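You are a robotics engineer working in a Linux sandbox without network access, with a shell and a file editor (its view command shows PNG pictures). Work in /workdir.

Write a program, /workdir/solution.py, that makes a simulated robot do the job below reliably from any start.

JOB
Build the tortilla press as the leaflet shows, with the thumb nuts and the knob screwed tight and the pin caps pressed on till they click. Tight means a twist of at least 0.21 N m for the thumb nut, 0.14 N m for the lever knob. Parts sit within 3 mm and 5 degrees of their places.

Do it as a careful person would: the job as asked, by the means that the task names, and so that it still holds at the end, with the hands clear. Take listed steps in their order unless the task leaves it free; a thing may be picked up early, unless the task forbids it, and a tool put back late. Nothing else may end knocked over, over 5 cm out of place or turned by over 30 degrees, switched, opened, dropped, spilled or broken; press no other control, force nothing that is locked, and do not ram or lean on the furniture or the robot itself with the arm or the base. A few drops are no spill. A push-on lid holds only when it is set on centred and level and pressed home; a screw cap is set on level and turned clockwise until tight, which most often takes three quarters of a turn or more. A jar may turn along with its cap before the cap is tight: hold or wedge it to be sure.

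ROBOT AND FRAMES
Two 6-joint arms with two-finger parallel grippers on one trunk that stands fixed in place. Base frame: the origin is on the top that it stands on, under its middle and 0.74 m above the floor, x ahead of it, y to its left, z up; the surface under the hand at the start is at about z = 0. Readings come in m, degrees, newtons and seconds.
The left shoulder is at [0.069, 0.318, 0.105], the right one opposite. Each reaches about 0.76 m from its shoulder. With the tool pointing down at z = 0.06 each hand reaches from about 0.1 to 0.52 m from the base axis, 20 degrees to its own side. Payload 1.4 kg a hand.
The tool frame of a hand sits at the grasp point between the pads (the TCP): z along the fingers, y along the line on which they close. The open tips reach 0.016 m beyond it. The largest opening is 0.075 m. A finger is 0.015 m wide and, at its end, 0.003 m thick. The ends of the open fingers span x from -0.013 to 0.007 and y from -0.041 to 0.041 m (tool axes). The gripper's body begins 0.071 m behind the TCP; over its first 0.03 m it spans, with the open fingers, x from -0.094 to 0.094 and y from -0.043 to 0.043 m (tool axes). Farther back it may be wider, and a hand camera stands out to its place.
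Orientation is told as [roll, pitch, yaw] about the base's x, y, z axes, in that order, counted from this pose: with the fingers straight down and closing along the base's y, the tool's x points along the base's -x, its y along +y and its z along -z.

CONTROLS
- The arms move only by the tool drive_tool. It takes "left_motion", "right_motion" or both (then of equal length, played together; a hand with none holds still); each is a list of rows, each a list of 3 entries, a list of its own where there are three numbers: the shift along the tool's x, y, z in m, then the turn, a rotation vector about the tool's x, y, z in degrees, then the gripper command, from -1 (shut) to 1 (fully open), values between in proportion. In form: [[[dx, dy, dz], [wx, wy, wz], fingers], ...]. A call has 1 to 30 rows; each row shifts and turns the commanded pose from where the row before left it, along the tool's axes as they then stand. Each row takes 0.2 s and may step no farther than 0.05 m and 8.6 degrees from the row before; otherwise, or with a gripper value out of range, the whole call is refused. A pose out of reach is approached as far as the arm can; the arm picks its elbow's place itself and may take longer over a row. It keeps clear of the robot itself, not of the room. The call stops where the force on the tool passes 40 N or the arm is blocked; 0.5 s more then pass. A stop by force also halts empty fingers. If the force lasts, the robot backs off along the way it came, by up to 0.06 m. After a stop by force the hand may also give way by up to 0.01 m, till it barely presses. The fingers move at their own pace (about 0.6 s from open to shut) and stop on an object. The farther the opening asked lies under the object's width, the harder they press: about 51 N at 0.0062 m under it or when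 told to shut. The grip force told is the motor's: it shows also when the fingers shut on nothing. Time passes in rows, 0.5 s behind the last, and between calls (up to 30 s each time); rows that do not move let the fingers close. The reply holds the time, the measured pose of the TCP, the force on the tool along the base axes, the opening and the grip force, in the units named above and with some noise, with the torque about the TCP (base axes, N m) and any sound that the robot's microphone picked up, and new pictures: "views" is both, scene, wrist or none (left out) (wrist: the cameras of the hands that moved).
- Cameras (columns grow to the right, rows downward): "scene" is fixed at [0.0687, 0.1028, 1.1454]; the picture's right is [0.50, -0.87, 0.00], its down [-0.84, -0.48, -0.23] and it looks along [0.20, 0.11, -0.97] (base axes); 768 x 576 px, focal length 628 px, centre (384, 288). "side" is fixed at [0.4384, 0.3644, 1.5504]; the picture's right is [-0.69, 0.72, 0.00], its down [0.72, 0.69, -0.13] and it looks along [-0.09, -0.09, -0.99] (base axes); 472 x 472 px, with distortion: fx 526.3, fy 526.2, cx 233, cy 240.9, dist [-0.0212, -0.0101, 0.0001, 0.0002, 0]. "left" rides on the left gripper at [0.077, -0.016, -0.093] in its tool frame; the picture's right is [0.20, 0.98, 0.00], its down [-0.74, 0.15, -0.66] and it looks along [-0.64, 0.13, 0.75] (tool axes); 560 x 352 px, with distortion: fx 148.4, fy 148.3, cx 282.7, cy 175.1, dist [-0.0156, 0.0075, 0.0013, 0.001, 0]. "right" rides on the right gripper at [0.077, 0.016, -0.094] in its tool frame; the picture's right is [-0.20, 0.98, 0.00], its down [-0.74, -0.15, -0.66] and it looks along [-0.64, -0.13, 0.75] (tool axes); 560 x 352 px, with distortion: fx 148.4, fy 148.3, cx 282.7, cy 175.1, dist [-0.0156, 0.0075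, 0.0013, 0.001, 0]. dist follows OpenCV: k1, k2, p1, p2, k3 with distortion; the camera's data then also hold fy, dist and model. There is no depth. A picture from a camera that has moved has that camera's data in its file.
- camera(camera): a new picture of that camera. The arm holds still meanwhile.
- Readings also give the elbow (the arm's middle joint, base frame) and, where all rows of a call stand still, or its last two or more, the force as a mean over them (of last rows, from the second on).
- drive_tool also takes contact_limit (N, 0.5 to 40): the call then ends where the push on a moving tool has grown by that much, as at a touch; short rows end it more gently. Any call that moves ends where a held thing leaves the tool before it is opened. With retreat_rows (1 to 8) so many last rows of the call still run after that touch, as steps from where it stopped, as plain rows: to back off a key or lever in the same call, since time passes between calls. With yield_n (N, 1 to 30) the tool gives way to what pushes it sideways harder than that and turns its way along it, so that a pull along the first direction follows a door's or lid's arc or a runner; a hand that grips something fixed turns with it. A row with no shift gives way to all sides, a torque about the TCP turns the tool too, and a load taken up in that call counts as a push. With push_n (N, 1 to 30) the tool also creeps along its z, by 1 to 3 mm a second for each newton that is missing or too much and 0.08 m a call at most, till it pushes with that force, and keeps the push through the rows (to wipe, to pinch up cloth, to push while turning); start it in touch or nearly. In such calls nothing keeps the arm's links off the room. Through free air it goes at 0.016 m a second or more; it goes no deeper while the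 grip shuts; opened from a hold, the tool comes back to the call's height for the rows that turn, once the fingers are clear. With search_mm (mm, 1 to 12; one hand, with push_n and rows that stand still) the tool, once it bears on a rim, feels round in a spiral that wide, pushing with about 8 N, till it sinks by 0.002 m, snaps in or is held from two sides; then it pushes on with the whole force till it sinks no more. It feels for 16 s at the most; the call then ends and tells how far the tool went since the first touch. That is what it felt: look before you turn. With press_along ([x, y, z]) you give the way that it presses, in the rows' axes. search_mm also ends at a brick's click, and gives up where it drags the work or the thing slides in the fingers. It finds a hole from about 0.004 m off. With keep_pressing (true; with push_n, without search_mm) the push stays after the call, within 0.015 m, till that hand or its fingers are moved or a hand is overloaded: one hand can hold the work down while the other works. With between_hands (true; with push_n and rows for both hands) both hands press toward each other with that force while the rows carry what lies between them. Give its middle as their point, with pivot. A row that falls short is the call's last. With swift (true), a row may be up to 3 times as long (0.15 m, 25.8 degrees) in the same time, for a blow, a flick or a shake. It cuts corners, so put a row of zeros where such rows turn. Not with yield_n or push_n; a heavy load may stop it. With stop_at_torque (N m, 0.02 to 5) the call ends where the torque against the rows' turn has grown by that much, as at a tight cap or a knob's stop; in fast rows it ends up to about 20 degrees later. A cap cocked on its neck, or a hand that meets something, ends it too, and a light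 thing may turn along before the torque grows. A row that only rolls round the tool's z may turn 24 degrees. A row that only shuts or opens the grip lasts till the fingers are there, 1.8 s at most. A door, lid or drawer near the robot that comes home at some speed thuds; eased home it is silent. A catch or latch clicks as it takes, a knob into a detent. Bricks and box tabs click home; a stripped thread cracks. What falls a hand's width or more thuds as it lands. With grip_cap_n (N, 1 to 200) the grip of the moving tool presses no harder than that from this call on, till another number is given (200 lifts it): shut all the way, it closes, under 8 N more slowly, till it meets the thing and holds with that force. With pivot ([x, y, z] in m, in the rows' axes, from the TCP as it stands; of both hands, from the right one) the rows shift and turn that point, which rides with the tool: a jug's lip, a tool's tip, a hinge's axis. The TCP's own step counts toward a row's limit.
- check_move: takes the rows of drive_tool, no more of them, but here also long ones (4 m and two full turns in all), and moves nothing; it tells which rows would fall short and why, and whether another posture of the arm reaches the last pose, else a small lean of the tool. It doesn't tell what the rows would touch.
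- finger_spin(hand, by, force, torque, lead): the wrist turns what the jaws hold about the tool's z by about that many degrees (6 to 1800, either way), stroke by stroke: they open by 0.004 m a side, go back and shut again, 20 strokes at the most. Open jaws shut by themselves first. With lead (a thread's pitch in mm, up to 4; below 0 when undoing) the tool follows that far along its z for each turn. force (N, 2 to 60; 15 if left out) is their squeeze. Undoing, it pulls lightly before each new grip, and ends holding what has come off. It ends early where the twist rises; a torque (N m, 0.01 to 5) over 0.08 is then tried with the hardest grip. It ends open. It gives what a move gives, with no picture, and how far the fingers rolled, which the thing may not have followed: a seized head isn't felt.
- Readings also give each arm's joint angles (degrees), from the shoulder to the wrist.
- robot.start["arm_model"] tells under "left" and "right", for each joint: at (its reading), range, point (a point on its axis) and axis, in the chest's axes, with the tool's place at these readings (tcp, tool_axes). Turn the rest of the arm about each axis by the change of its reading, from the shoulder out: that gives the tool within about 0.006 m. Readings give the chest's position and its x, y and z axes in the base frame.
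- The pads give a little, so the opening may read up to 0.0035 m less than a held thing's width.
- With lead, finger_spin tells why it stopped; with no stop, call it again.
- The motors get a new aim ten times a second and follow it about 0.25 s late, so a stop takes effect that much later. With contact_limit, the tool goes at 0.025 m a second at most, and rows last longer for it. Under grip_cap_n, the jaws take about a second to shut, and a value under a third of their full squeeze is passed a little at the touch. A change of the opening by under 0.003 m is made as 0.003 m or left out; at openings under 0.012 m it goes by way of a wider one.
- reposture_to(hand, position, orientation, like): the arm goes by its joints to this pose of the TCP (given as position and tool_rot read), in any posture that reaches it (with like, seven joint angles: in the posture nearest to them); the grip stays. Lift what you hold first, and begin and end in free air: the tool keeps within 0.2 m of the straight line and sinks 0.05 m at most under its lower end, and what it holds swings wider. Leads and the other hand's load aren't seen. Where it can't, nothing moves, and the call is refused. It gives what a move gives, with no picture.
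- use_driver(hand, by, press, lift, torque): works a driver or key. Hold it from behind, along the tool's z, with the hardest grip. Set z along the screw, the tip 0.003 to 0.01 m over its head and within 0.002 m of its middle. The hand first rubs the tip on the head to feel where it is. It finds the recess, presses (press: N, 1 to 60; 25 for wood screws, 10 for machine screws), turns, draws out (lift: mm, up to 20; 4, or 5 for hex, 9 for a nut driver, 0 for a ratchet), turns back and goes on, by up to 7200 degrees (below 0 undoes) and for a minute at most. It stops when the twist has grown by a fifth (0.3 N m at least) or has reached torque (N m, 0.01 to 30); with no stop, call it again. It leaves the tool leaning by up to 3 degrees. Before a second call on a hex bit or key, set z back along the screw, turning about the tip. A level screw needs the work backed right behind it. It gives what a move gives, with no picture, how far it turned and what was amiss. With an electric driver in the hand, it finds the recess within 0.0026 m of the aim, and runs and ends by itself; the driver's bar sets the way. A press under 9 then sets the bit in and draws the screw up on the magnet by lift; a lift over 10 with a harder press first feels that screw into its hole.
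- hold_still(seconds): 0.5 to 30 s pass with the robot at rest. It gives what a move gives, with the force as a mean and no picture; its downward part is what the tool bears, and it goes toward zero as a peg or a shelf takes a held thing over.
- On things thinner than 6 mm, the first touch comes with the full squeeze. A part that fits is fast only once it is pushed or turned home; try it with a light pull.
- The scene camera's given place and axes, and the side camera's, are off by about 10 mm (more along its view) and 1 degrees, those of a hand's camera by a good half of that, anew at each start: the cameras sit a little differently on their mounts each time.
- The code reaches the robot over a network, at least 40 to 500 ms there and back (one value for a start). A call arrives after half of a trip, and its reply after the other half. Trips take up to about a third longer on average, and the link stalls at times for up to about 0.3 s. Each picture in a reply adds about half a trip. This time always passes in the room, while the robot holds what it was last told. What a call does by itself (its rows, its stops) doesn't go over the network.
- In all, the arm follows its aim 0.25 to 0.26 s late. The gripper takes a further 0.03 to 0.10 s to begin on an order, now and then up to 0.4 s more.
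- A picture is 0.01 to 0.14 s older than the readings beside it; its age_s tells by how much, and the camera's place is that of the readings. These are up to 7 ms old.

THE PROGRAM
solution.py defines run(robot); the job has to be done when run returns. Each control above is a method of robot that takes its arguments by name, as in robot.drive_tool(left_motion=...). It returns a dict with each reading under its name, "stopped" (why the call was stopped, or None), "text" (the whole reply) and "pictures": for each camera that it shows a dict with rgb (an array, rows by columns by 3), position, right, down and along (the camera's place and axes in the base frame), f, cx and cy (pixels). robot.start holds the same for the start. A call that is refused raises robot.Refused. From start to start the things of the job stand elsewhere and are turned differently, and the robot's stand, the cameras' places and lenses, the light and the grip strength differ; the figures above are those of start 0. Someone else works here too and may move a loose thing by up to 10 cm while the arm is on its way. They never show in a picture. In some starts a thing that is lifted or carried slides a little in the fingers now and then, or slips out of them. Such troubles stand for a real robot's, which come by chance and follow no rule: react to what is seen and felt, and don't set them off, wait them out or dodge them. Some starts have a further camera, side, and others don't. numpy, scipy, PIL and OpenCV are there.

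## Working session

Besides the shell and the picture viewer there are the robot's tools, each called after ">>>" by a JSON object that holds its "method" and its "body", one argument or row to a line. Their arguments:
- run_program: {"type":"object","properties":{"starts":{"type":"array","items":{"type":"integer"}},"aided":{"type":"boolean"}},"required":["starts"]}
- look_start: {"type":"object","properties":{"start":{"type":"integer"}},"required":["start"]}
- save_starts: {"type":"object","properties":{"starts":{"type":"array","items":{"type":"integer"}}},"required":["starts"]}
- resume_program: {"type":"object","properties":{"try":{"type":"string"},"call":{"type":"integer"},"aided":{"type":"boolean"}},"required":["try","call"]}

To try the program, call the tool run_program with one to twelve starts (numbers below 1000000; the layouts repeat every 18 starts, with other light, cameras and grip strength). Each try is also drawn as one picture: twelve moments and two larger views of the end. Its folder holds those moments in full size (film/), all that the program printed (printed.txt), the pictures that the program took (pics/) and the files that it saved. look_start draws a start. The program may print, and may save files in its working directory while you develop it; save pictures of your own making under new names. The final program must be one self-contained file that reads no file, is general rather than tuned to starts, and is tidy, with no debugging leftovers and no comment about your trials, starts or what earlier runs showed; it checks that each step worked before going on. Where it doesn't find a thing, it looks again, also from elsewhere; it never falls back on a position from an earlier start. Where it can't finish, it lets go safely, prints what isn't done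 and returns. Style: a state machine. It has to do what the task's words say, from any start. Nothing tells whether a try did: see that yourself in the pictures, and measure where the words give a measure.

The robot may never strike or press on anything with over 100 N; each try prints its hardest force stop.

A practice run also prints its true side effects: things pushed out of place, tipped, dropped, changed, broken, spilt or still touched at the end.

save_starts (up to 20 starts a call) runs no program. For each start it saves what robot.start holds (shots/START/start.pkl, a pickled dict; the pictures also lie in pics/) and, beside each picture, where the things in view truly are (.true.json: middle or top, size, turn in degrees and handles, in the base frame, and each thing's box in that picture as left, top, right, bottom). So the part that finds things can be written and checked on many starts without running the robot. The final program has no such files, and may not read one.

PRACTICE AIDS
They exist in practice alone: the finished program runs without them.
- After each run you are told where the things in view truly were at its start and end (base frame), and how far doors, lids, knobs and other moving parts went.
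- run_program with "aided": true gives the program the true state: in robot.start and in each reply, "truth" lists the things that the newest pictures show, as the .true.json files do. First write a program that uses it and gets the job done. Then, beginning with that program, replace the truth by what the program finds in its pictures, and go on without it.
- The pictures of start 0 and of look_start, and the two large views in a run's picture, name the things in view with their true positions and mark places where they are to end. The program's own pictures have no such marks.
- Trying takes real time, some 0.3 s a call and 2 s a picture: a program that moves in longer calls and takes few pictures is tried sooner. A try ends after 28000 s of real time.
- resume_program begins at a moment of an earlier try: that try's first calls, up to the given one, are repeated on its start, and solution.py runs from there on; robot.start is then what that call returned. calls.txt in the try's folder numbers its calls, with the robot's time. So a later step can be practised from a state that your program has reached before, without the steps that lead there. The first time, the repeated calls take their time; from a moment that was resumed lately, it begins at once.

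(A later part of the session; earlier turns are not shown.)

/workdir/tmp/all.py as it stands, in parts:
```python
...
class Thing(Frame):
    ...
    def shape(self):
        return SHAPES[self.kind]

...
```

```bash
cd /workdir; grep -E "STATE|TROUBLE|LIE|MOVE|FORGET|SCAN" runs/044_start89/log.txt | cut -c1-200; grep -n -B6 -A12 "TROUBLE" runs/044_start89/log.txt | cut -c1-260 | head -90
```

```text
[405 0s] FORGET nut [126.1  221.53   7.79]
[405 0s] STATE choose thumb nut 4
[406 0s] SCAN found [('nut', [128.0, 224.0])] missing [] 1.7s
[411 1033s] FORGET nut [128.44 223.62   7.7 ]
[411 1033s] LIE True nut 0 [26.21 25.69 -6.66 -2.76] el 35 d 205 0.2s
[411 1033s] SCAN found [] missing [] 0.5s
[413 1038s] FORGET nut [127.8  217.95   7.79]
[413 1038s] LIE True nut 1 [43.05 43.14 -7.03 -2.51] el 28 d 245 0.2s
[413 1038s] SCAN found [] missing [] 0.6s
[419 1046s] MOVE left 5.69 relay [127.68 222.79   7.65] way [0. 0. 1.] grip [ -0.   0.  -3.  -0.  -0. 180.] 4.8s
[419 1046s] STATE fetch thumb nut 4
[423 1058s] TROUBLE the left hand met something
[423 1058s] STATE recover thumb nut 4
[425 1064s] STATE choose thumb nut 4
[426 1064s] LIE False nut 1 [43.05 43.14 -7.03 -2.51] el 65 d 675 0.0s
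[426 1064s] SCAN found [] missing [] 1.2s
[428 1071s] FORGET nut [127.6  223.17   7.54]
[428 1071s] LIE True nut 0 [70.56 70.49 -7.99 -8.88] el 36 d 206 0.2s
[428 1071s] SCAN found [] missing [] 0.5s
[430 1075s] FORGET nut [128.03 218.05   7.79]
[430 1075s] LIE True nut 1 [ 84.83  89.18  -6.5  -10.95] el 28 d 245 0.2s
[430 1075s] SCAN found [] missing [] 0.6s
[435 1083s] MOVE left 8.59 relay [127.64 222.78   7.65] way [0. 0. 1.] grip [  0.   0.  -3.   0.   0. 180.] 4.1s
[435 1083s] STATE fetch thumb nut 4
[439 1096s] TROUBLE the left hand met something
[439 1096s] STATE recover thumb nut 4
[441 1102s] STATE choose thumb nut 4
[442 1102s] LIE False nut 1 [ 84.83  89.18  -6.5  -10.95] el 65 d 675 0.0s
[442 1102s] SCAN found [] missing [] 1.2s
[444 1109s] FORGET nut [127.76 223.02   7.63]
[444 1109s] LIE True nut 1 [111.14 113.74 -13.13 -11.46] el 35 d 212 0.2s
[444 1109s] SCAN found [] missing [] 0.5s
[446 1112s] FORGET nut [127.43 223.21   7.68]
[446 1112s] LIE True nut 1 [129.17 139.57 -20.37 -17.22] el 26 d 206 0.2s
[446 1112s] SCAN found [] missing [] 0.6s
[459 1118s] MOVE left 11.39 relay [127.49 223.06   7.67] way [0. 0. 1.] grip [ -0.   0.  -3.  -0.   0. 180.] 4.1s
[459 1118s] STATE fetch thumb nut 4
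[465 1135s] TROUBLE the hand met something on its way to the nut
60-[423 1058s]   row 10 [-27.9 -26.3  56.5  64.   -3.8 -30.6] [124. 228.  35.]
61-[423 1058s]   row 11 [-28.4 -25.4  55.8  65.   -2.8 -31.6] [123. 231.  37.]
62-[423 1058s]   row 12 [-28.  -26.1  56.3  64.2  -3.6 -30.8] [123. 229.  36.]
63-[423 1058s]   row 13 [-28.3 -25.6  56.   64.8  -3.  -31.4] [123. 230.  36.]
64-[423 1058s]   row 14 [-28.1 -25.9  56.2  64.5  -3.4 -31. ] [123. 229.  36.]
65-[423 1058s]   row 15 [-28.2 -25.8  56.1  64.6  -3.2 -31.1] [123. 230.  36.]
66:[423 1058s] TROUBLE the left hand met something
67-[423 1058s] STATE recover thumb nut 4
68-[424 1059s] reposture_to l n=0 p=[140.92 226.99  58.86] lag=[ 1.9 -0.3  2.2] dq=[-0.36 -0.9  -0.25  0.04  0.48 -0.14] F=[-3.3, 1.1, 2.9] M=[0.15, -0.55, -0.06] w=41.3/0.0   head pan, tilt: [16.9, 53.9]
69-[425 1064s] drive_tool l n=22 p=[106.06 628.48 226.73] lag=[ 0.49 -0.62 -0.66] dq=[-0.1  -0.41  0.69 -0.48 -0.    0.  ] F=[0.6, -0.5, -0.6] M=[-0.05, -0.01, 0.07] w=41.3/0.0   head pan, tilt: [16.9, 53.9]
70-[425 1064s] STATE choose thumb nut 4
71-[426 1064s]    see base OK 0.58/665 d [ 0.   0.  -0.  -0.  -0.  -0.1] sd [0.38 0.33 0.23 0.06 0.07 0.17] 0.12s
72-[426 1064s]    see plate OK 0.63/420 d [ 0. -0. -0.  0.  0. -0.] sd [0.22 0.25 0.26 0.07 0.06 0.08] 0.06s
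73-[426 1064s]    see lever OK 0.64/231 d [ 0. -0. -0.  0.  0.  0.] sd [0.29 0.12 0.35 0.07 0.07 0.05] 0.05s
74-[426 1064s]    see rest OK 0.60/76 d [-0. -0.  0. -0. -0. -0.] sd [0.21 0.19 0.25 0.07 0.08 0.13] 0.04s
75-[426 1064s]    see pad OK 0.79/104 d [-0.  0.  0. -0.  0.  0.] sd [0.23 0.12 0.3  0.07 0.08 0.14] 0.04s
76-[426 1064s]    see pin OK 0.53/40 d [ 0.  0. -0. -0. -0.  0.] sd [0.22 0.22 0.26 0.07 0.08 0.21] 0.04s
77-[426 1064s]    see pin OK 0.57/45 d [ 0.  0. -0. -0.  0.  0.] sd [0.2  0.24 0.27 0.07 0.08 0.25] 0.04s
78-[426 1064s]    see knob OK 0.67/32 d [ 0.  0. -0.  0.  0.  0.] sd [0.31 0.17 0.31 0.07 0.08 0.22] 0.04s
--
127-[439 1096s]   row 10 [-27.3 -26.4  56.5  64.   -4.8 -29.8] [123. 227.  36.]
128-[439 1096s]   row 11 [-27.8 -25.5  55.9  65.1  -3.7 -30.8] [122. 230.  37.]
129-[439 1096s]   row 12 [-27.5 -26.2  56.4  64.3  -4.5 -30. ] [123. 228.  36.]
130-[439 1096s]   row 13 [-27.7 -25.7  56.   64.8  -4.  -30.6] [122. 229.  37.]
131-[439 1096s]   row 14 [-27.6 -26.   56.2  64.5  -4.3 -30.2] [123. 228.  37.]
132-[439 1096s]   row 15 [-27.6 -25.9  56.2  64.6  -4.2 -30.3] [123. 229.  37.]
133:[439 1096s] TROUBLE the left hand met something
134-[439 1096s] STATE recover thumb nut 4
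135-[440 1096s] reposture_to l n=0 p=[142.69 229.38  58.77] lag=[0.8 2.  1.2] dq=[-0.11 -0.34 -0.18  0.33  0.83 -0.12] F=[-7.1, 0.0, 3.4] M=[0.16, -0.9, 0.07] w=41.3/0.0   head pan, tilt: [16.9, 53.9]
136-[441 1102s] drive_tool l n=23 p=[107.01 628.78 227.82] lag=[ 1.39 -0.32  0.44] dq=[-0.24  0.14 -0.29  0.25  0.01 -0.04] F=[0.5, -2.3, -0.9] M=[0.0, 0.02, 0.06] w=41.3/0.0   head pan, tilt: [16.9, 53.9]
137-[441 1102s] STATE choose thumb nut 4
138-[442 1102s]    see base OK 0.57/667 d [ 0.   0.1 -0.  -0.  -0.  -0. ] sd [0.38 0.33 0.22 0.06 0.07 0.17] 0.13s
139-[442 1102s]    see plate OK 0.63/420 d [ 0. -0. -0.  0.  0. -0.] sd [0.22 0.24 0.26 0.07 0.06 0.08] 0.06s
140-[442 1102s]    see lever OK 0.63/231 d [ 0.  0. -0.  0.  0.  0.] sd [0.28 0.12 0.35 0.07 0.07 0.05] 0.05s
141-[442 1102s]    see rest OK 0.60/76 d [-0. -0.  0. -0.  0. -0.] sd [0.21 0.19 0.25 0.07 0.08 0.13] 0.04s
142-[442 1102s]    see pad OK 0.79/104 d [-0.  0.  0. -0.  0.  0.] sd [0.23 0.12 0.3  0.07 0.08 0.14] 0.04s
143-[442 1102s]    see pin OK 0.53/39 d [-0.  0. -0. -0. -0. -0.] sd [0.21 0.22 0.25 0.07 0.08 0.21] 0.05s
144-[442 1102s]    see pin OK 0.57/45 d [ 0.  0. -0. -0. -0.  0.] sd [0.2  0.24 0.27 0.07 0.08 0.24] 0.04s
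145-[442 1102s]    see knob OK 0.67/32 d [ 0.  0. -0.  0.  0.  0.] sd [0.3  0.17 0.3  0.07 0.08 0.22] 0.04s
--
194-[465 1135s] PLAN from [-28.2 -28.1  52.9  67.2   0.  -31.8] now [-28.4 -28.5  52.8  69.    0.7 -32.2]
195-[465 1135s]   row 1 [-27.8 -26.   56.6  62.1  -0.5 -31.3] [135. 233.  31.]
196-[465 1135s]   row 2 [-27.7 -25.6  57.6  60.7  -0.5 -31.2] [135. 233.  26.]
197-[465 1135s]   row 3 [-27.7 -25.1  58.5  59.2  -0.6 -31.2] [134. 233.  21.]
198-[465 1135s]   row 4 [-27.6 -24.5  59.5  57.8  -0.6 -31.2] [134. 233.  16.]
199-[465 1135s]   row 5 [-27.6 -24.   60.4  56.3  -0.7 -31.2] [134. 234.  11.]
200:[465 1135s] TROUBLE the hand met something on its way to the nut
201-[465 1135s] ABORT
202-[466 1136s] hold_still {'seconds': 0.5}  head pan, tilt: [16.9, 53.9]
203-[466 1136s] CHECKPOINT abort
```

```bash
cd /workdir; sed -n 44,52p runs/044_start89/log.txt | cut -c1-330; sed -n 186,194p runs/044_start89/log.txt | cut -c1-330; cat src/s06* src/s08*; ls runs/044_start89/ runs/044_start89/pics | head -70
```

```text
[421 1054s]    see base OK 0.42/314 d [-0.4 -0.5 -1.   0.   0.1 -0. ] sd [0.39 0.41 0.47 0.12 0.13 0.15] 0.09s
[421 1054s]    see pin OK 0.40/18 d [ 0.2 -0.1 -0.2 -0.   0.  -0. ] sd [0.52 0.38 0.56 0.13 0.14 0.27] 0.03s
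[421 1054s]    see nut OK 0.35/89 0.36/89 0.30/85 d [-0.1 -0.5  0.2  0.5  0.1  0. ] sd [0.4  0.37 0.51 1.63 1.62 0.24] 0.16s
[421 1054s]    see cap OK 0.32/40 d [ 0.   0.1 -0.3  0.   0.  -0. ] sd [0.47 0.33 0.47 0.12 0.13 0.64] 0.03s
[422 1058s] drive_tool l n=15 p=[140.48 227.25  58.04] lag=[13.23  4.43 11.62] dq=[ 0.12 -1.85 -2.57  1.28  3.56 -0.71] F=[-6.1, -0.2, 18.0] M=[0.46, -2.09, 0.19] w=41.3/0.8   head pan, tilt: [16.9, 53.9]
[423 1058s] drive_tool l n=15 p=[139.01 227.22  56.55] lag=[11.83  4.53 10.22] dq=[ 0.3  -3.13 -4.32  2.22  6.15 -1.19] F=[-11.1, -2.2, 29.6] M=[0.78, -3.45, 0.46] w=41.3/1.2   left hand out of reach, approached as far as the arm can: row 2 (row 2: the arm would meet the robot's body; short by 0.005 m and 2.0 degrees) | head pan
[423 1058s] PLAN from [-28.  -29.1  51.5  66.9   3.2 -32.4] now [-27.9 -28.9  51.8  66.8   2.9 -32.3]
[423 1058s]   row 1 [-28.1 -26.8  54.8  65.3  -1.5 -31.5] [130. 232.  41.]
[423 1058s]   row 2 [-27.5 -27.1  57.   63.1  -4.7 -29.6] [125. 226.  34.]
[461 1126s]    see pin NO 0.63/12 d [ 0.2 -0.1  0.1  0.  -0.  -0. ] sd [0.6  0.44 0.64 0.14 0.14 0.27] 0.03s
[461 1126s]    see nut OK 0.35/76 0.35/79 0.35/79 d [ 0.6 -0.  -0.1  0.3  0.1  0. ] sd [0.42 0.42 0.5  1.54 1.51 0.25] 0.16s
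[461 1126s]    see cap OK 0.33/38 d [ 0.3  0.2  0.  -0.  -0.   0. ] sd [0.48 0.38 0.47 0.13 0.13 0.63] 0.03s
[462 1130s] drive_tool l n=14 p=[127.66 222.98  52.29] lag=[-0.17  0.03  6.13] dq=[-0.16 -1.03 -1.02  1.55  0.19 -0.5 ] F=[-4.2, 0.3, 7.8] M=[-0.12, -1.14, 0.09] w=40.9/0.1   head pan, tilt: [16.9, 53.9]
[463 1133s] drive_tool l n=14 p=[127.51 223.47  51.76] lag=[-0.37  0.53  5.63] dq=[-0.42 -1.39 -1.88  2.8   0.45 -0.52] F=[-5.0, 1.8, 14.1] M=[-0.18, -1.59, 0.08] w=40.9/0.1   head pan, tilt: [16.9, 53.9]
[464 1134s] picture left crept 0.0 
[464 1134s]    see nut OK 0.29/80 0.31/80 0.37/78 d [-0.1 -0.1  0.1  0.1 -0.2  0. ] sd [0.38 0.36 0.5  1.47 1.42 0.25] 0.17s
[465 1135s] drive_tool l n=5 p=[122.26 227.97  53.58] lag=[-5.49  5.02 32.65] dq=[-0.84 -4.53 -7.59 12.71  1.41 -1.  ] F=[-0.9, 0.6, 1.4] M=[0.08, 0.04, 0.01] w=41.3/0.0  stopped in row 5 (left hand): the force on the tool passed its limit at 48 N (the readings are from after the stop); the commanded pose is now the measured one
[465 1135s] PLAN from [-28.2 -28.1  52.9  67.2   0.  -31.8] now [-28.4 -28.5  52.8  69.    0.7 -32.2]
# ---------------------------------------------------------------------------------------------
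# Keeping clear of things
# ---------------------------------------------------------------------------------------------

SIGHT = 0.04
ROOMY = 0.015
JOINT_PACE = np.array([1.6, 1.6, 1.3, 1, 1, 1])
WALL_WAYS = np.array([X, Y, -Y])
LINK_BALL_COUNT = sum(map(len, LINK_BALLS.values()))


def shape_distance(shape, points):
    """How far points, given in a shape's frame, lie outside its boxes."""
    nearest = np.full(len(points), np.inf)
    for middle, half, rounding in shape.boxes:
        x, y, z = (np.abs(points - middle) - half + (rounding, rounding, 0)).T
        flat = np.hypot(np.maximum(x, 0), np.maximum(y, 0)) + np.minimum(np.maximum(x, y), 0) - rounding
        outside = np.hypot(np.maximum(flat, 0), np.maximum(z, 0))
        nearest = np.minimum(nearest, outside + np.minimum(np.maximum(flat, z), 0))
    return nearest


def shape_clearance(shape, T, centres, radii):
    """The gap between a shape at T and each of a stack of ball sets, up to SIGHT."""
    gaps = np.full(len(centres), SIGHT)
    local = apply(inv(T), centres)
    beyond = np.abs(local - shape.middle) - (shape.high - shape.low) / 2
    sets, balls = np.nonzero(np.maximum(np.maximum(beyond[..., 0], beyond[..., 1]), beyond[..., 2])
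                             < radii + SIGHT)
    np.minimum.at(gaps, sets, shape_distance(shape, local[sets, balls]) - radii[balls])
    return gaps


class Space:
    """What one arm has to keep clear of.

    solids: (shape, pose) pairs. load: the (shape, pose in the hand) of what is carried.
    walls: how far they stand along WALL_WAYS. other: the other arm's balls.
    """

    def __init__(self, arm, opening, solids, walls, other=None, load=None):
        self.arm, self.opening, self.walls, self.other, self.load = arm, opening, walls, other, load
        self.solids = solids + [(STAND, np.eye(4))]
        self.skeleton = np.vstack([apply(T, shape.skeleton) for shape, T in self.solids])

    def clearance(self, qs):
        parts = np.array_split(qs, 1 + len(qs) // 250)
        return np.concatenate([self.some_clearance(part) for part in parts if len(part)] + [[]])

    def some_clearance(self, qs):
        centres, radii = self.arm.balls(qs, self.opening)
        gaps = np.full(len(qs), SIGHT)
        if self.load:
            shape, seat = self.load
            held = self.arm.frames(qs)[-1] @ seat
            load, none = apply(held, shape.skeleton), np.zeros(len(shape.skeleton))
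            centres, radii = np.concatenate([centres, load], 1), np.r_[radii, none]
            gaps = shape_clearance(STAND, np.eye(4), load, none + ROOMY)
            offsets = self.skeleton - apply(held, shape.middle)[:, None]
            sets, points = np.nonzero((offsets ** 2).sum(-1) < (shape.radius + SIGHT) ** 2)
            local = np.einsum("ni,nij->nj", offsets[sets, points], held[sets, :3, :3]) + shape.middle
            np.minimum.at(gaps, sets, shape_distance(shape, local))
        gaps = np.minimum(gaps, (centres[..., 2] - radii).min(1))
        gaps = np.minimum(gaps, (self.walls - centres @ WALL_WAYS.T - radii[:, None]).min((1, 2)))
        low, high = centres.min((0, 1)) - 0.1, centres.max((0, 1)) + 0.1
        for shape, T in self.solids:
            middle = apply(T, shape.middle)
            if norm(middle - np.clip(middle, low, high)) < shape.radius:
                first = 2 if shape is STAND else 0
                gaps = np.minimum(gaps, shape_clearance(shape, T, centres[:, first:], radii[first:]))
        far_balls = slice(LINK_BALL_COUNT, None)
        for i in range(4):
            own = norm(centres[:, far_balls] - centres[:, i:i + 1]) - radii[far_balls] - radii[i]
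            gaps = np.minimum(gaps, own.min(1))
        if self.other:
            gaps = np.minimum(gaps, ball_clearance(centres, radii, *self.other))
        return gaps

    def zone_gap(self, qs):
        """How far the hand, where it is read to be, keeps from the zones round the arms' feet."""
        balls = self.arm.hand_balls(self.opening)[len(PALM_BALLS):]
        centres = apply(self.arm.as_read(qs), balls[:, :3])
        return np.min([shape_clearance(FOOT_ZONE, mount, centres, balls[:, 3]) for mount in MOUNTS.values()], 0)

    def rate(self, poses, ways, length):
        """A cost for standing at each of poses and leaving it along its way; inf if impossible."""
        distances = (0, 0.004, length / 2, length)
        stops = raised(poses.reshape(-1, 1, 4, 4), distances, np.reshape(ways, (-1, 1, 3)))
        qs = self.arm.solve(stops)
        slack = self.arm.slack(qs).min(1)
        slack[np.nan_to_num(np.abs(np.diff(qs, axis=1)).max((1, 2))) > 30] = -99
        costs = np.full(len(stops), np.inf)
        good = np.flatnonzero(slack > 1.5)
        gaps = self.clearance(qs[good].reshape(-1, 6)).reshape(len(good), len(distances))
        cramped = 3 * (1 - np.minimum(gaps[:, 1:].min(1) / 0.008, 1)) ** 2
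        strained = 2 * (1 - np.minimum(slack[good] / 10, 1)) ** 2 + 0.3 * (qs[good, 0, 5] / 90) ** 2
        barred = 5 * ramp(np.minimum(self.zone_gap(qs[good, 0]), self.zone_gap(qs[good, -1])), 0.02, -0.015)
        costs[good] = np.where(gaps.min(1) > 0.3 * MM, cramped + strained + barred, np.inf)
        for mishap in self.arm.mishaps:
            errors = inv(mishap) @ stops[:, 0]
            costs += 3 * ramp(norm(errors[:, :3, 3]), 0.09, 0.04) * ramp(np.trace(errors, axis1=1, axis2=2), 3.7, 4)
        return costs.reshape(poses.shape[:-2])

    def nudged(self, q, way):
        """Joint angles near q with the hand shifted by about way."""
        for _ in range(3):
            J = body_jacobian(q) * np.r_[1, 1, 1, 0.05, 0.05, 0.05][:, None]
            J[:, (q > self.arm.high - 3) | (q < self.arm.low + 3)] = 0
            wanted = np.r_[way @ chain(q)[-1][:3, :3] / 3, 0, 0, 0]
            q = q + np.linalg.solve(J.T @ J + 2e-7 * np.eye(6), J.T @ wanted)
            q = np.clip(q, self.arm.low + 2, self.arm.high - 2)
        return q

    def route(self, start, goal):
        """A list of joint angles from start to goal through free air, or None."""
        ends = np.array([start, goal])
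        end_gaps, end_zone_gaps = self.clearance(ends) - 0.5 * MM, self.zone_gap(ends) - 1 * MM
        end_points = self.arm.frames(ends)[-1][:, :3, 3]
        if end_gaps[1] < -1.5 * MM:
            return None

        def passable(qs, margin):
            away = norm(self.arm.frames(qs)[-1][:, None, :3, 3] - end_points)
            return ((self.clearance(qs) >= np.minimum((end_gaps + 0.12 * away).min(1), margin))
                    & (self.zone_gap(qs) >= np.minimum((end_zone_gaps + 0.2 * away).min(1), margin + 0.01)))

        line = start + np.outer((0, 0.15, 0.35, 0.5, 0.65, 0.85, 1), goal - start)
        nodes = [self.nudged(q, Z * height) for q in line for height in (0.025, 0.055, 0.09, 0.14, 0.2)]
        nodes += [self.nudged(q, np.r_[aside, height]) for q in ends[np.minimum(end_gaps, end_zone_gaps) < ROOMY]
                  for far in (0.045, 0.1) for aside in disc(far, corners=8) for height in (0.006, 0.04)]
        random = np.random.default_rng(0)
        for margin, extra in ((ROOMY, 0), (ROOMY / 2, 60), (ROOMY / 3, 200), (ROOMY / 6, 200), (ROOMY / 20, 0)):
            scattered = np.array(nodes)[random.integers(len(nodes), size=extra)]
            scattered = scattered + random.normal(0, 1, (extra, 6)) * (12, 12, 12, 18, 18, 25)
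            vias = np.vstack([nodes, scattered[self.arm.slack(scattered) > 2]])
            path = self.search(np.vstack([ends, vias[passable(vias, margin)]]),
                               lambda qs: passable(qs, margin).all())
            if path is not None:
                return path
        return None

    def search(self, nodes, passable):
        """The shortest passable way from the first node to the second; edges are tried lazily."""
        heights = self.arm.frames(nodes)[-1][:, 2, 3]
        lengths = norm((nodes[:, None] - nodes) * JOINT_PACE)
        costs = lengths ** 1.1 * (1 + (8 if self.load else 1) * np.maximum.outer(heights, heights)) + 15
        tried = np.zeros(costs.shape, bool)
        for _ in range(150):
            before = dijkstra(costs, indices=0, return_predecessors=True)[1]
            if before[1] < 0:
                return None
            order = [1]
            while order[0] != 0:
                order.insert(0, before[order[0]])
            for a, b in zip(order, order[1:]):
                if not tried[a, b]:
                    tried[a, b] = tried[b, a] = True
                    if not passable(np.linspace(nodes[a], nodes[b], int(lengths[a, b] / 2) + 3)):
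                        costs[a, b] = costs[b, a] = 0
                        break
            else:
                return nodes[order]
        return None


def ball_clearance(centres, radii, others, other_radii):
    """The gap between each of a stack of ball sets and one further set, up to SIGHT."""
    gaps = np.full(len(centres), SIGHT)
    low = (others - other_radii[:, None]).min(0) - SIGHT
    high = (others + other_radii[:, None]).max(0) + SIGHT
    sets, balls = np.nonzero(norm(centres - np.clip(centres, low, high)) < radii)
    if len(sets):
        between_balls = cdist(centres[sets, balls], others) - other_radii
        np.minimum.at(gaps, sets, between_balls.min(1) - radii[balls])
    return gaps


# ---------------------------------------------------------------------------------------------
# Moving and looking
# ---------------------------------------------------------------------------------------------

SHUT = 0.0
STICTION = np.array([0.7, 1.3, 0.9, 1.5, 1.5, 1.5])
FADING = np.linspace(1, 0, 14) * np.resize((1, -1), 14)
GOOD_FIT = 0.2


def quiet_dither(q):
    """A joint wiggle that frees every joint from its friction and moves the TCP least."""
    wiggles = grid(*[(1, -1)] * 6) * STICTION
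    motion = wiggles @ body_jacobian(q).T * (1, 1, 1, 0.03, 0.03, 0.03)
    return wiggles[norm(motion).argmin()]


def rows_for(arm, plan):
    """The robot's rows for a list of (aim, opening), from the arm's present aim."""
    poses = arm.as_read(np.array([arm.aim] + [aim for aim, _ in plan]))
    steps = [untwist(inv(a) @ b) for a, b in zip(poses, poses[1:])]
    return [[step[:3].tolist(), (step[3:] / DEG).tolist(), float(np.clip(2 * opening / FULL_OPENING - 1, -1, 1))]
            for step, (_, opening) in zip(steps, plan)]


class Rig:
    """The robot and what it believes about the room."""

    def __init__(self, robot):
        self.robot, self.reply = robot, robot.start
        self.belief = Belief()
        self.arms = [Arm(self.belief, name, robot.start) for name in SIDES]
        self.things, self.snaps = [], 0
        balls = [arm.balls(arm.q, arm.width) for arm in self.arms]
        self.walls = np.max([(centres @ WALL_WAYS.T + radii[:, None]).max(0) for centres, radii in balls], 0)

    def other(self, arm):
        return self.arms[arm is self.arms[0]]

    def space(self, arm, opening=None, without=(), carrying=True):
        other = self.other(arm)
        solids = [(t.shape, t.pose) for t in self.things if t is not arm.held and t not in without]
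        load = (arm.held.shape, arm.held.local) if arm.held and carrying else None
        opening = arm.width if opening is None else opening
        return Space(arm, opening, solids, self.walls, other.balls(other.q, other.width), load)

    def call(self, control, **arguments):
        try:
            self.reply = getattr(self.robot, control)(**arguments)
        except self.robot.Refused as refusal:
            raise Trouble(f"{control} was refused: {refusal}")
        self.snaps += "snap" in self.reply["text"]
        for arm in self.arms:
            arm.take_reading(self.reply)
        return self.reply

    def permits(self, arm, qs):
        """Asks the robot whether it would take a hand through these joint angles."""
        rows = rows_for(arm, [(q, arm.opening) for q in qs])
        return "fall short" not in self.robot.check_move(**{arm.name + "_motion": rows})["text"]

    def drive(self, plans, **options):
        """Plays (aim, opening) lists, one for each arm given. Tells why it stopped, if it did."""
        count = max(map(len, plans.values()))
        for first in range(0, count, 30):
            motions = {}
            for arm, plan in plans.items():
                part = (plan + plan[-1:] * (count - len(plan)))[first:first + 30]
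                motions[arm.name + "_motion"] = rows_for(arm, part)
                arm.aim, arm.opening = part[-1]
            reply = self.call("drive_tool", **motions, **options)
            stopped = reply["stopped"] or ("as far as the arm can" in reply["text"] and "it fell short")
            if stopped:
                for arm in plans:
                    arm.aim, arm.aim_known = arm.q, False
                return stopped
        return None

    def rows_through(self, arm, qs, stride, start=None):
        """A plan through joint angles in steps of at most stride (m), from the present aim."""
        plan, last = [], arm.aim if start is None else start
        for q in qs:
            fine = np.linspace(last, arm.command(q), 9)
            tools = chain(fine)[-1]
            steps = np.array([apart(a, b) for a, b in zip(tools, tools[1:])]).max(0) * 8
            count = int(np.ceil(max(steps[0] / stride, steps[1] / min(8.2, stride * 400), 1e-6)))
            plan += [(aim, arm.opening) for aim in np.linspace(last, fine[-1], count + 1)[1:]]
            last = fine[-1]
        return plan

    def reach(self, arm, T):
        q = arm.solve(T)
        if not np.all(arm.slack(q) > -1):
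            raise Trouble(f"the {arm.name} hand cannot reach there")
        return q

    def line(self, arm, T):
        """Joint angles along the straight way from where the hand is to T."""
        count = 1 + int(apart(arm.hand.pose, T)[0] / 0.015)
        return self.reach(arm, between(arm.hand.pose, T, np.arange(1, count + 1) / count))

    def slide(self, arm, T, stride=0.01, **options):
        return self.drive({arm: self.rows_through(arm, self.line(arm, T), stride)}, **options)

    def set_fingers(self, arm, opening):
        if self.drive({arm: [(arm.aim, opening)] * 2}):
            raise Trouble("the fingers were stopped")

    def resume_aim(self, arm):
        """Tells the arm a pose outright, so that the relative rows start from a known one."""
        arm.bias = np.zeros(6)
        q = arm.command(arm.q)
        T = arm.as_read(q)
        angles = Rotation.from_matrix((T @ DOWN)[:3, :3]).as_euler("xyz", degrees=True)
        with suppress(Trouble):
            self.call("reposture_to", hand=arm.name, position=T[:3, 3].tolist(), orientation=angles.tolist(),
                      like=list(self.reply[arm.name + "_joint angles"]))
            arm.aim, arm.aim_known = q, True

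    def travel(self, arm, q, opening=None):
        """Goes to joint angles through free air; the fingers close at once, or open once there is room."""
        if not arm.aim_known or np.abs(arm.bias).max() > 1:
            self.resume_aim(arm)
        space = self.space(arm, None if opening is None else min(opening, arm.width))
        path = space.route(arm.q, q)
        if path is None:
            arm.mishaps.append(arm.frames(q)[-1])
            raise Trouble(f"no free way for the {arm.name} arm")
        plan = [(arm.aim, arm.opening)]
        for a, b in zip(path, path[1:]):
            pieces = np.linspace(a, b, 2 + int(norm((b - a) * JOINT_PACE) / 22))
            gaps = space.clearance(np.linspace(a, b, 3 * len(pieces) - 2))
            for i, piece in enumerate(pieces[1:]):
                stride = np.clip(0.012 + gaps[3 * i:3 * i + 4].min(), 0.015, 0.035 if arm.held else 0.048)
                plan += self.rows_through(arm, [piece], stride, plan[-1][0])
        if opening is not None:
            aims = np.array([aim for aim, _ in plan])
            cramped = (opening > arm.width + 1 * MM) & (self.space(arm, opening).clearance(aims) < 0.006)
            first = np.flatnonzero(cramped).max(initial=-3) + 3
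            plan[first:] = [(aim, opening) for aim in aims[min(first, len(aims) - 1):]]
        stopped = self.drive({arm: plan})
        if stopped or np.abs(arm.q - q).max() > 10:
            arm.aim_known = False
            raise Trouble(f"the {arm.name} arm did not get through: {stopped}")

    def miss(self, arm, T):
        """How far the hand is from T; with a part in it, how far across its way that part's keys are."""
        if arm.held is None:
            return max(apart(arm.hand.pose, T)[0], apart(arm.hand.pose, T)[1] * 0.5 * MM)
        how, error = HANDLING[arm.held.kind], inv(T @ arm.held.local) @ arm.held.pose
        misses = (apply(error, how.keys) - how.keys) * how.weights
        return max(norm(misses).max(), apart(arm.hand.pose, T)[1] * 0.5 * MM)

    def settle(self, arm, T, tolerance, tries=5):
        """Brings the hand to rest at T nearby, wiggling the joints out of their friction."""
        q = self.reach(arm, T)
        for _ in range(tries):
            if self.miss(arm, T) < tolerance:
                return True
            wiggle = quiet_dither(q)
            plan = self.rows_through(arm, self.line(arm, T), 0.01)[:-1]
            if self.drive({arm: plan + [(arm.command(q) + wiggle * share, arm.opening) for share in FADING]}):
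                raise Trouble(f"the {arm.name} hand met something")
            arm.bias = np.clip(arm.bias + 0.8 * (q - arm.q), -4, 4)
        return self.miss(arm, T) < tolerance

    def screen(self, viewer, but=()):
        """A test for which points, given in a camera's frame, are hidden from it or nearly so."""
        into = inv(viewer.pose)
        solids = [(t.shape, into @ t.pose) for t in self.things if t not in but] + [(SEEN_STAND, into)]
        centres, radii = [], []
        for arm in self.arms:
            own = arm.camera is viewer
            balls = arm.balls(arm.q, arm.width)
            centres.append(apply(into, balls[0][:LINK_BALL_COUNT if own else None]))
            radii.append(balls[1][:LINK_BALL_COUNT if own else None])
            if own and arm.hand not in but:
                hand = into @ arm.hand.pose
                solids += [(FINGERS[s], hand @ shift(y=s * arm.width / 2)) for s in (-1, 1)] + [(PALM, hand)]
        centres, radii = np.vstack(centres), np.concatenate(radii)
        solids = [(shape, inv(T), apply(T, shape.middle), shape.radius + 0.002) for shape, T in solids]

        def hidden(points):
            far = norm(points)
            along = np.clip(points @ centres.T / far[:, None], 0, far[:, None])
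            mask = ((centres ** 2).sum(1) - 2 * along * (points @ centres.T) / far[:, None] + along ** 2
                    < radii ** 2).any(1)
            for shape, U, middle, radius in solids:
                ahead = points @ middle / far
                near = ~mask & (middle @ middle - ahead ** 2 < radius ** 2) & (ahead - radius < far)
                if near.any():
                    mask[near] = shape.hides(U[:3, 3], apply(U, points[near]), 1 * MM)
            return mask
        return hidden

    def leeway(self, thing):
        """How a thing may have moved unnoticed: in the fingers, or where it stands loose."""
        for arm in self.arms:
            if arm.held is thing:
                swing = 4 if thing.shape.radius > 0.03 else 0.3
                return thing.looseness((2.5, 0.2, 2.5), (0.4, swing, 0.4), arm.hand.pose @ shift(z=0.008))
        if thing.parent is None:
            return thing.looseness((2, 2, 0.1), (0.05, 0.05, 12 if thing.kind == "cap" else 1.5))
        return None

    def may_have_swung(self, thing):
        return thing.kind in SWIVELLING and self.belief.relation(thing.parent, thing)[2][5, 5] > (0.3 * DEG) ** 2

    def assembly(self, thing):
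        """A thing with all that is fitted to it and has not swung, and their shape as one."""
        members = [thing]
        for member in members:
            members += [t for t in self.things if t.parent is member and not self.may_have_swung(t)]
        if len(members) == 1:
            return members, thing.shape
        shape = Shape()
        for member in members:
            shape.join(member.shape, inv(thing.pose) @ member.pose)
        return members, shape.done()

    def observe(self, picture, viewer, thing, leeway=None, plausible=lambda T: True):
        """Fits a thing, with all that is fitted to it, where it is expected; believes a good fit."""
        members, shape = self.assembly(thing)
        T, _, prior = self.belief.relation(viewer, thing)
        hidden = self.screen(viewer, members)
        fit, looser = fit_shape(picture, shape, T, prior, hidden), np.zeros((6, 6))
        for freedom, margin in () if leeway is None else ((leeway, 0.01), (12 * leeway, 0.05)):
            moved = fit_shape(picture, shape, T, prior + freedom, hidden)
            if moved and moved.score > GOOD_FIT and moved.size > 25 and plausible(T @ twist(moved.offset)):
                gain = (moved.score - (fit.score if fit else 0) - margin) * moved.size
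                before, after = (painted_share(picture, thing.guise, U, hidden) for U in (T, T @ twist(moved.offset)))
                if gain > 3 and after > before - 0.2 and evidence(moved, prior + freedom) > evidence(moved, prior) + 2:
                    fit, looser = moved, freedom
        if fit is None or fit.score < GOOD_FIT or fit.size < 15 or not plausible(T @ twist(fit.offset)):
            return None
        thing.blur(looser)
        self.belief.absorb(viewer, thing, fit)
        return fit

    def picture(self, camera):
        return Picture(self.robot.camera(camera=camera)["pictures"][camera])

    def wrist_picture(self, arm):
        """A picture from a hand that has come to rest; the first ones also tell how its camera sits."""
        for _ in range(4):
            before = arm.hand.pose
            self.drive({arm: [(arm.aim, arm.opening)]}, views="wrist")
            if apart(before, arm.hand.pose)[0] < 2 * MM:
                break
        picture = Picture(self.reply["pictures"][arm.name])
        if arm.finger_fits < 5 and arm.held is None:
            T, _, prior = self.belief.relation(arm.camera, arm.hand)
            fit = fit_shape(picture, draw_finger_lines(arm.side, arm.width), T, prior,
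                            self.screen(arm.camera, [arm.hand]))
            if fit and fit.score > 0.35:
                self.belief.absorb(arm.camera, arm.hand, fit)
                arm.finger_fits += 1
        return picture


runs/044_start89/:
calls.txt
cp0466_1136.40.pkl
film
film.png
joints.txt
log.txt
ov0406_768.jpg
ov0411_560.jpg
ov0413_560.jpg
ov0421_560.jpg
ov0426_768.jpg
ov0428_560.jpg
ov0430_560.jpg
ov0437_560.jpg
ov0442_768.jpg
ov0444_560.jpg
ov0446_560.jpg
ov0461_560.jpg
ov0464_560.jpg
pics
printed.txt
solution.py
view0406.pkl
view0410.pkl
view0411.pkl
view0413.pkl
view0421.pkl
view0426.pkl
view0428.pkl
view0430.pkl
view0437.pkl
view0442.pkl
view0444.pkl
view0446.pkl
view0461.pkl
view0464.pkl

runs/044_start89/pics:
460_scene.json
460_scene.png
464_right.json
464_right.png
465_right.json
465_right.png
467_right.json
467_right.png
475_left.json
475_left.png
480_scene.json
480_scene.png
482_right.json
482_right.png
484_right.json
484_right.png
491_left.json
491_left.png
496_scene.json
496_scene.png
498_right.json
498_right.png
500_right.json
500_right.png
515_left.json
515_left.png
518_left.json
518_left.png
```

```bash
cd /workdir; python - <<'E'
import cv2,numpy as np
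a=cv2.imread('runs/044_start89/ov0464_560.jpg'); b=cv2.imread('runs/044_start89/ov0442_768.jpg')
b=cv2.resize(b,None,fx=a.shape[0]/b.shape[0],fy=a.shape[0]/b.shape[0])
cv2.imwrite('tmp/a.png',np.hstack([a,b]))
E
grep -n -i -B2 -A14 "FOOT_ZONE =\|^STAND\|def draw_stand" src/s0[25]* | head -70
```

```text
src/s02_shapes.py-239-
src/s02_shapes.py-240-
src/s02_shapes.py:241:def draw_stand(low, high):
src/s02_shapes.py-242-    """The robot's fixed parts in the base frame, with the plates of the arms' feet between two heights."""
src/s02_shapes.py-243-    shape = Shape(20).lathe([(52, 0), (52, 115)]).lathe([(25, 115), (25, 400)], (-8, 0))
src/s02_shapes.py-244-    shape.prism(oblong(-120, 20, -60, 60), 400, 700)
src/s02_shapes.py-245-    for y in (-300, 300):
src/s02_shapes.py-246-        shape.prism(oblong(22, 98, y - 103, y + 103), low, high)
src/s02_shapes.py-247-        shape.lathe([(45, 0), (45, 110)], (60, y))
src/s02_shapes.py-248-    return shape
src/s02_shapes.py-249-
src/s02_shapes.py-250-
src/s02_shapes.py-251-SHAPES = {
src/s02_shapes.py-252-    "base": draw_base().done(),
src/s02_shapes.py-253-    "fork": draw_bracket(73, FORK_STUD_Y, FORK_HOLE_Z, sharp=95).done(),
src/s02_shapes.py-254-    "hinge": draw_bracket(83.9, HINGE_STUD_Y, HINGE_HOLE_Z).done(),
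src/s02_shapes.py-255-    "plate": draw_plate().done(),
--
src/s02_shapes.py-266-SEEN_STAND, STAND = draw_stand(0, 4).done(), draw_stand(27, 66).done()
src/s02_shapes.py-267-# The room round an arm's foot, in its mount, that the robot keeps its hands out of.
src/s02_shapes.py:268:FOOT_ZONE = Shape(20).prism(oblong(-45, 39, -101, 101), -97, -42).lathe([(59, -42), (59, 25)], (5, 0)).done()
src/s02_shapes.py-269-
src/s02_shapes.py-270-# The lines of the two fingers that a hand's camera sees, with y counted outward from the pad.
src/s02_shapes.py-271-FINGER_LINES = {
src/s02_shapes.py-272-    "carrier": ([(5.8, 2.8, 15.8), (6.35, 7.35, -12.3), (5.85, 23.3, -49), (5.1, 24.2, -68)],
src/s02_shapes.py-273-                [(5.8, 2.8, 15.8), (3.6, 0.5, 15.9), (-6.7, -0.2, 13), (-59.4, 3.2, -44.1)]),
src/s02_shapes.py-274-    "runner": ([(5.8, 2.4, 15.8), (6.05, 7.4, -12.5), (6.3, 24.8, -54.5), (6.4, 24.75, -62.1)],
src/s02_shapes.py-275-               [(5.8, 2.4, 15.8), (4.1, 0.2, 15.9), (-9, -0.2, 13), (-57.3, 2.5, -43.8)]),
src/s02_shapes.py-276-}
src/s02_shapes.py-277-FINGER_SECTIONS = ((16, 2.6, -7), (-12, 7.5, -30), (-51, 24, -64), (-72, 24.5, -80))
src/s02_shapes.py-278-
src/s02_shapes.py-279-
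src/s02_shapes.py-280-def draw_finger_lines(side, opening):
src/s02_shapes.py-281-    shape = Shape()
src/s02_shapes.py-282-    for name, outward in (("carrier", side), ("runner", -side)):
```

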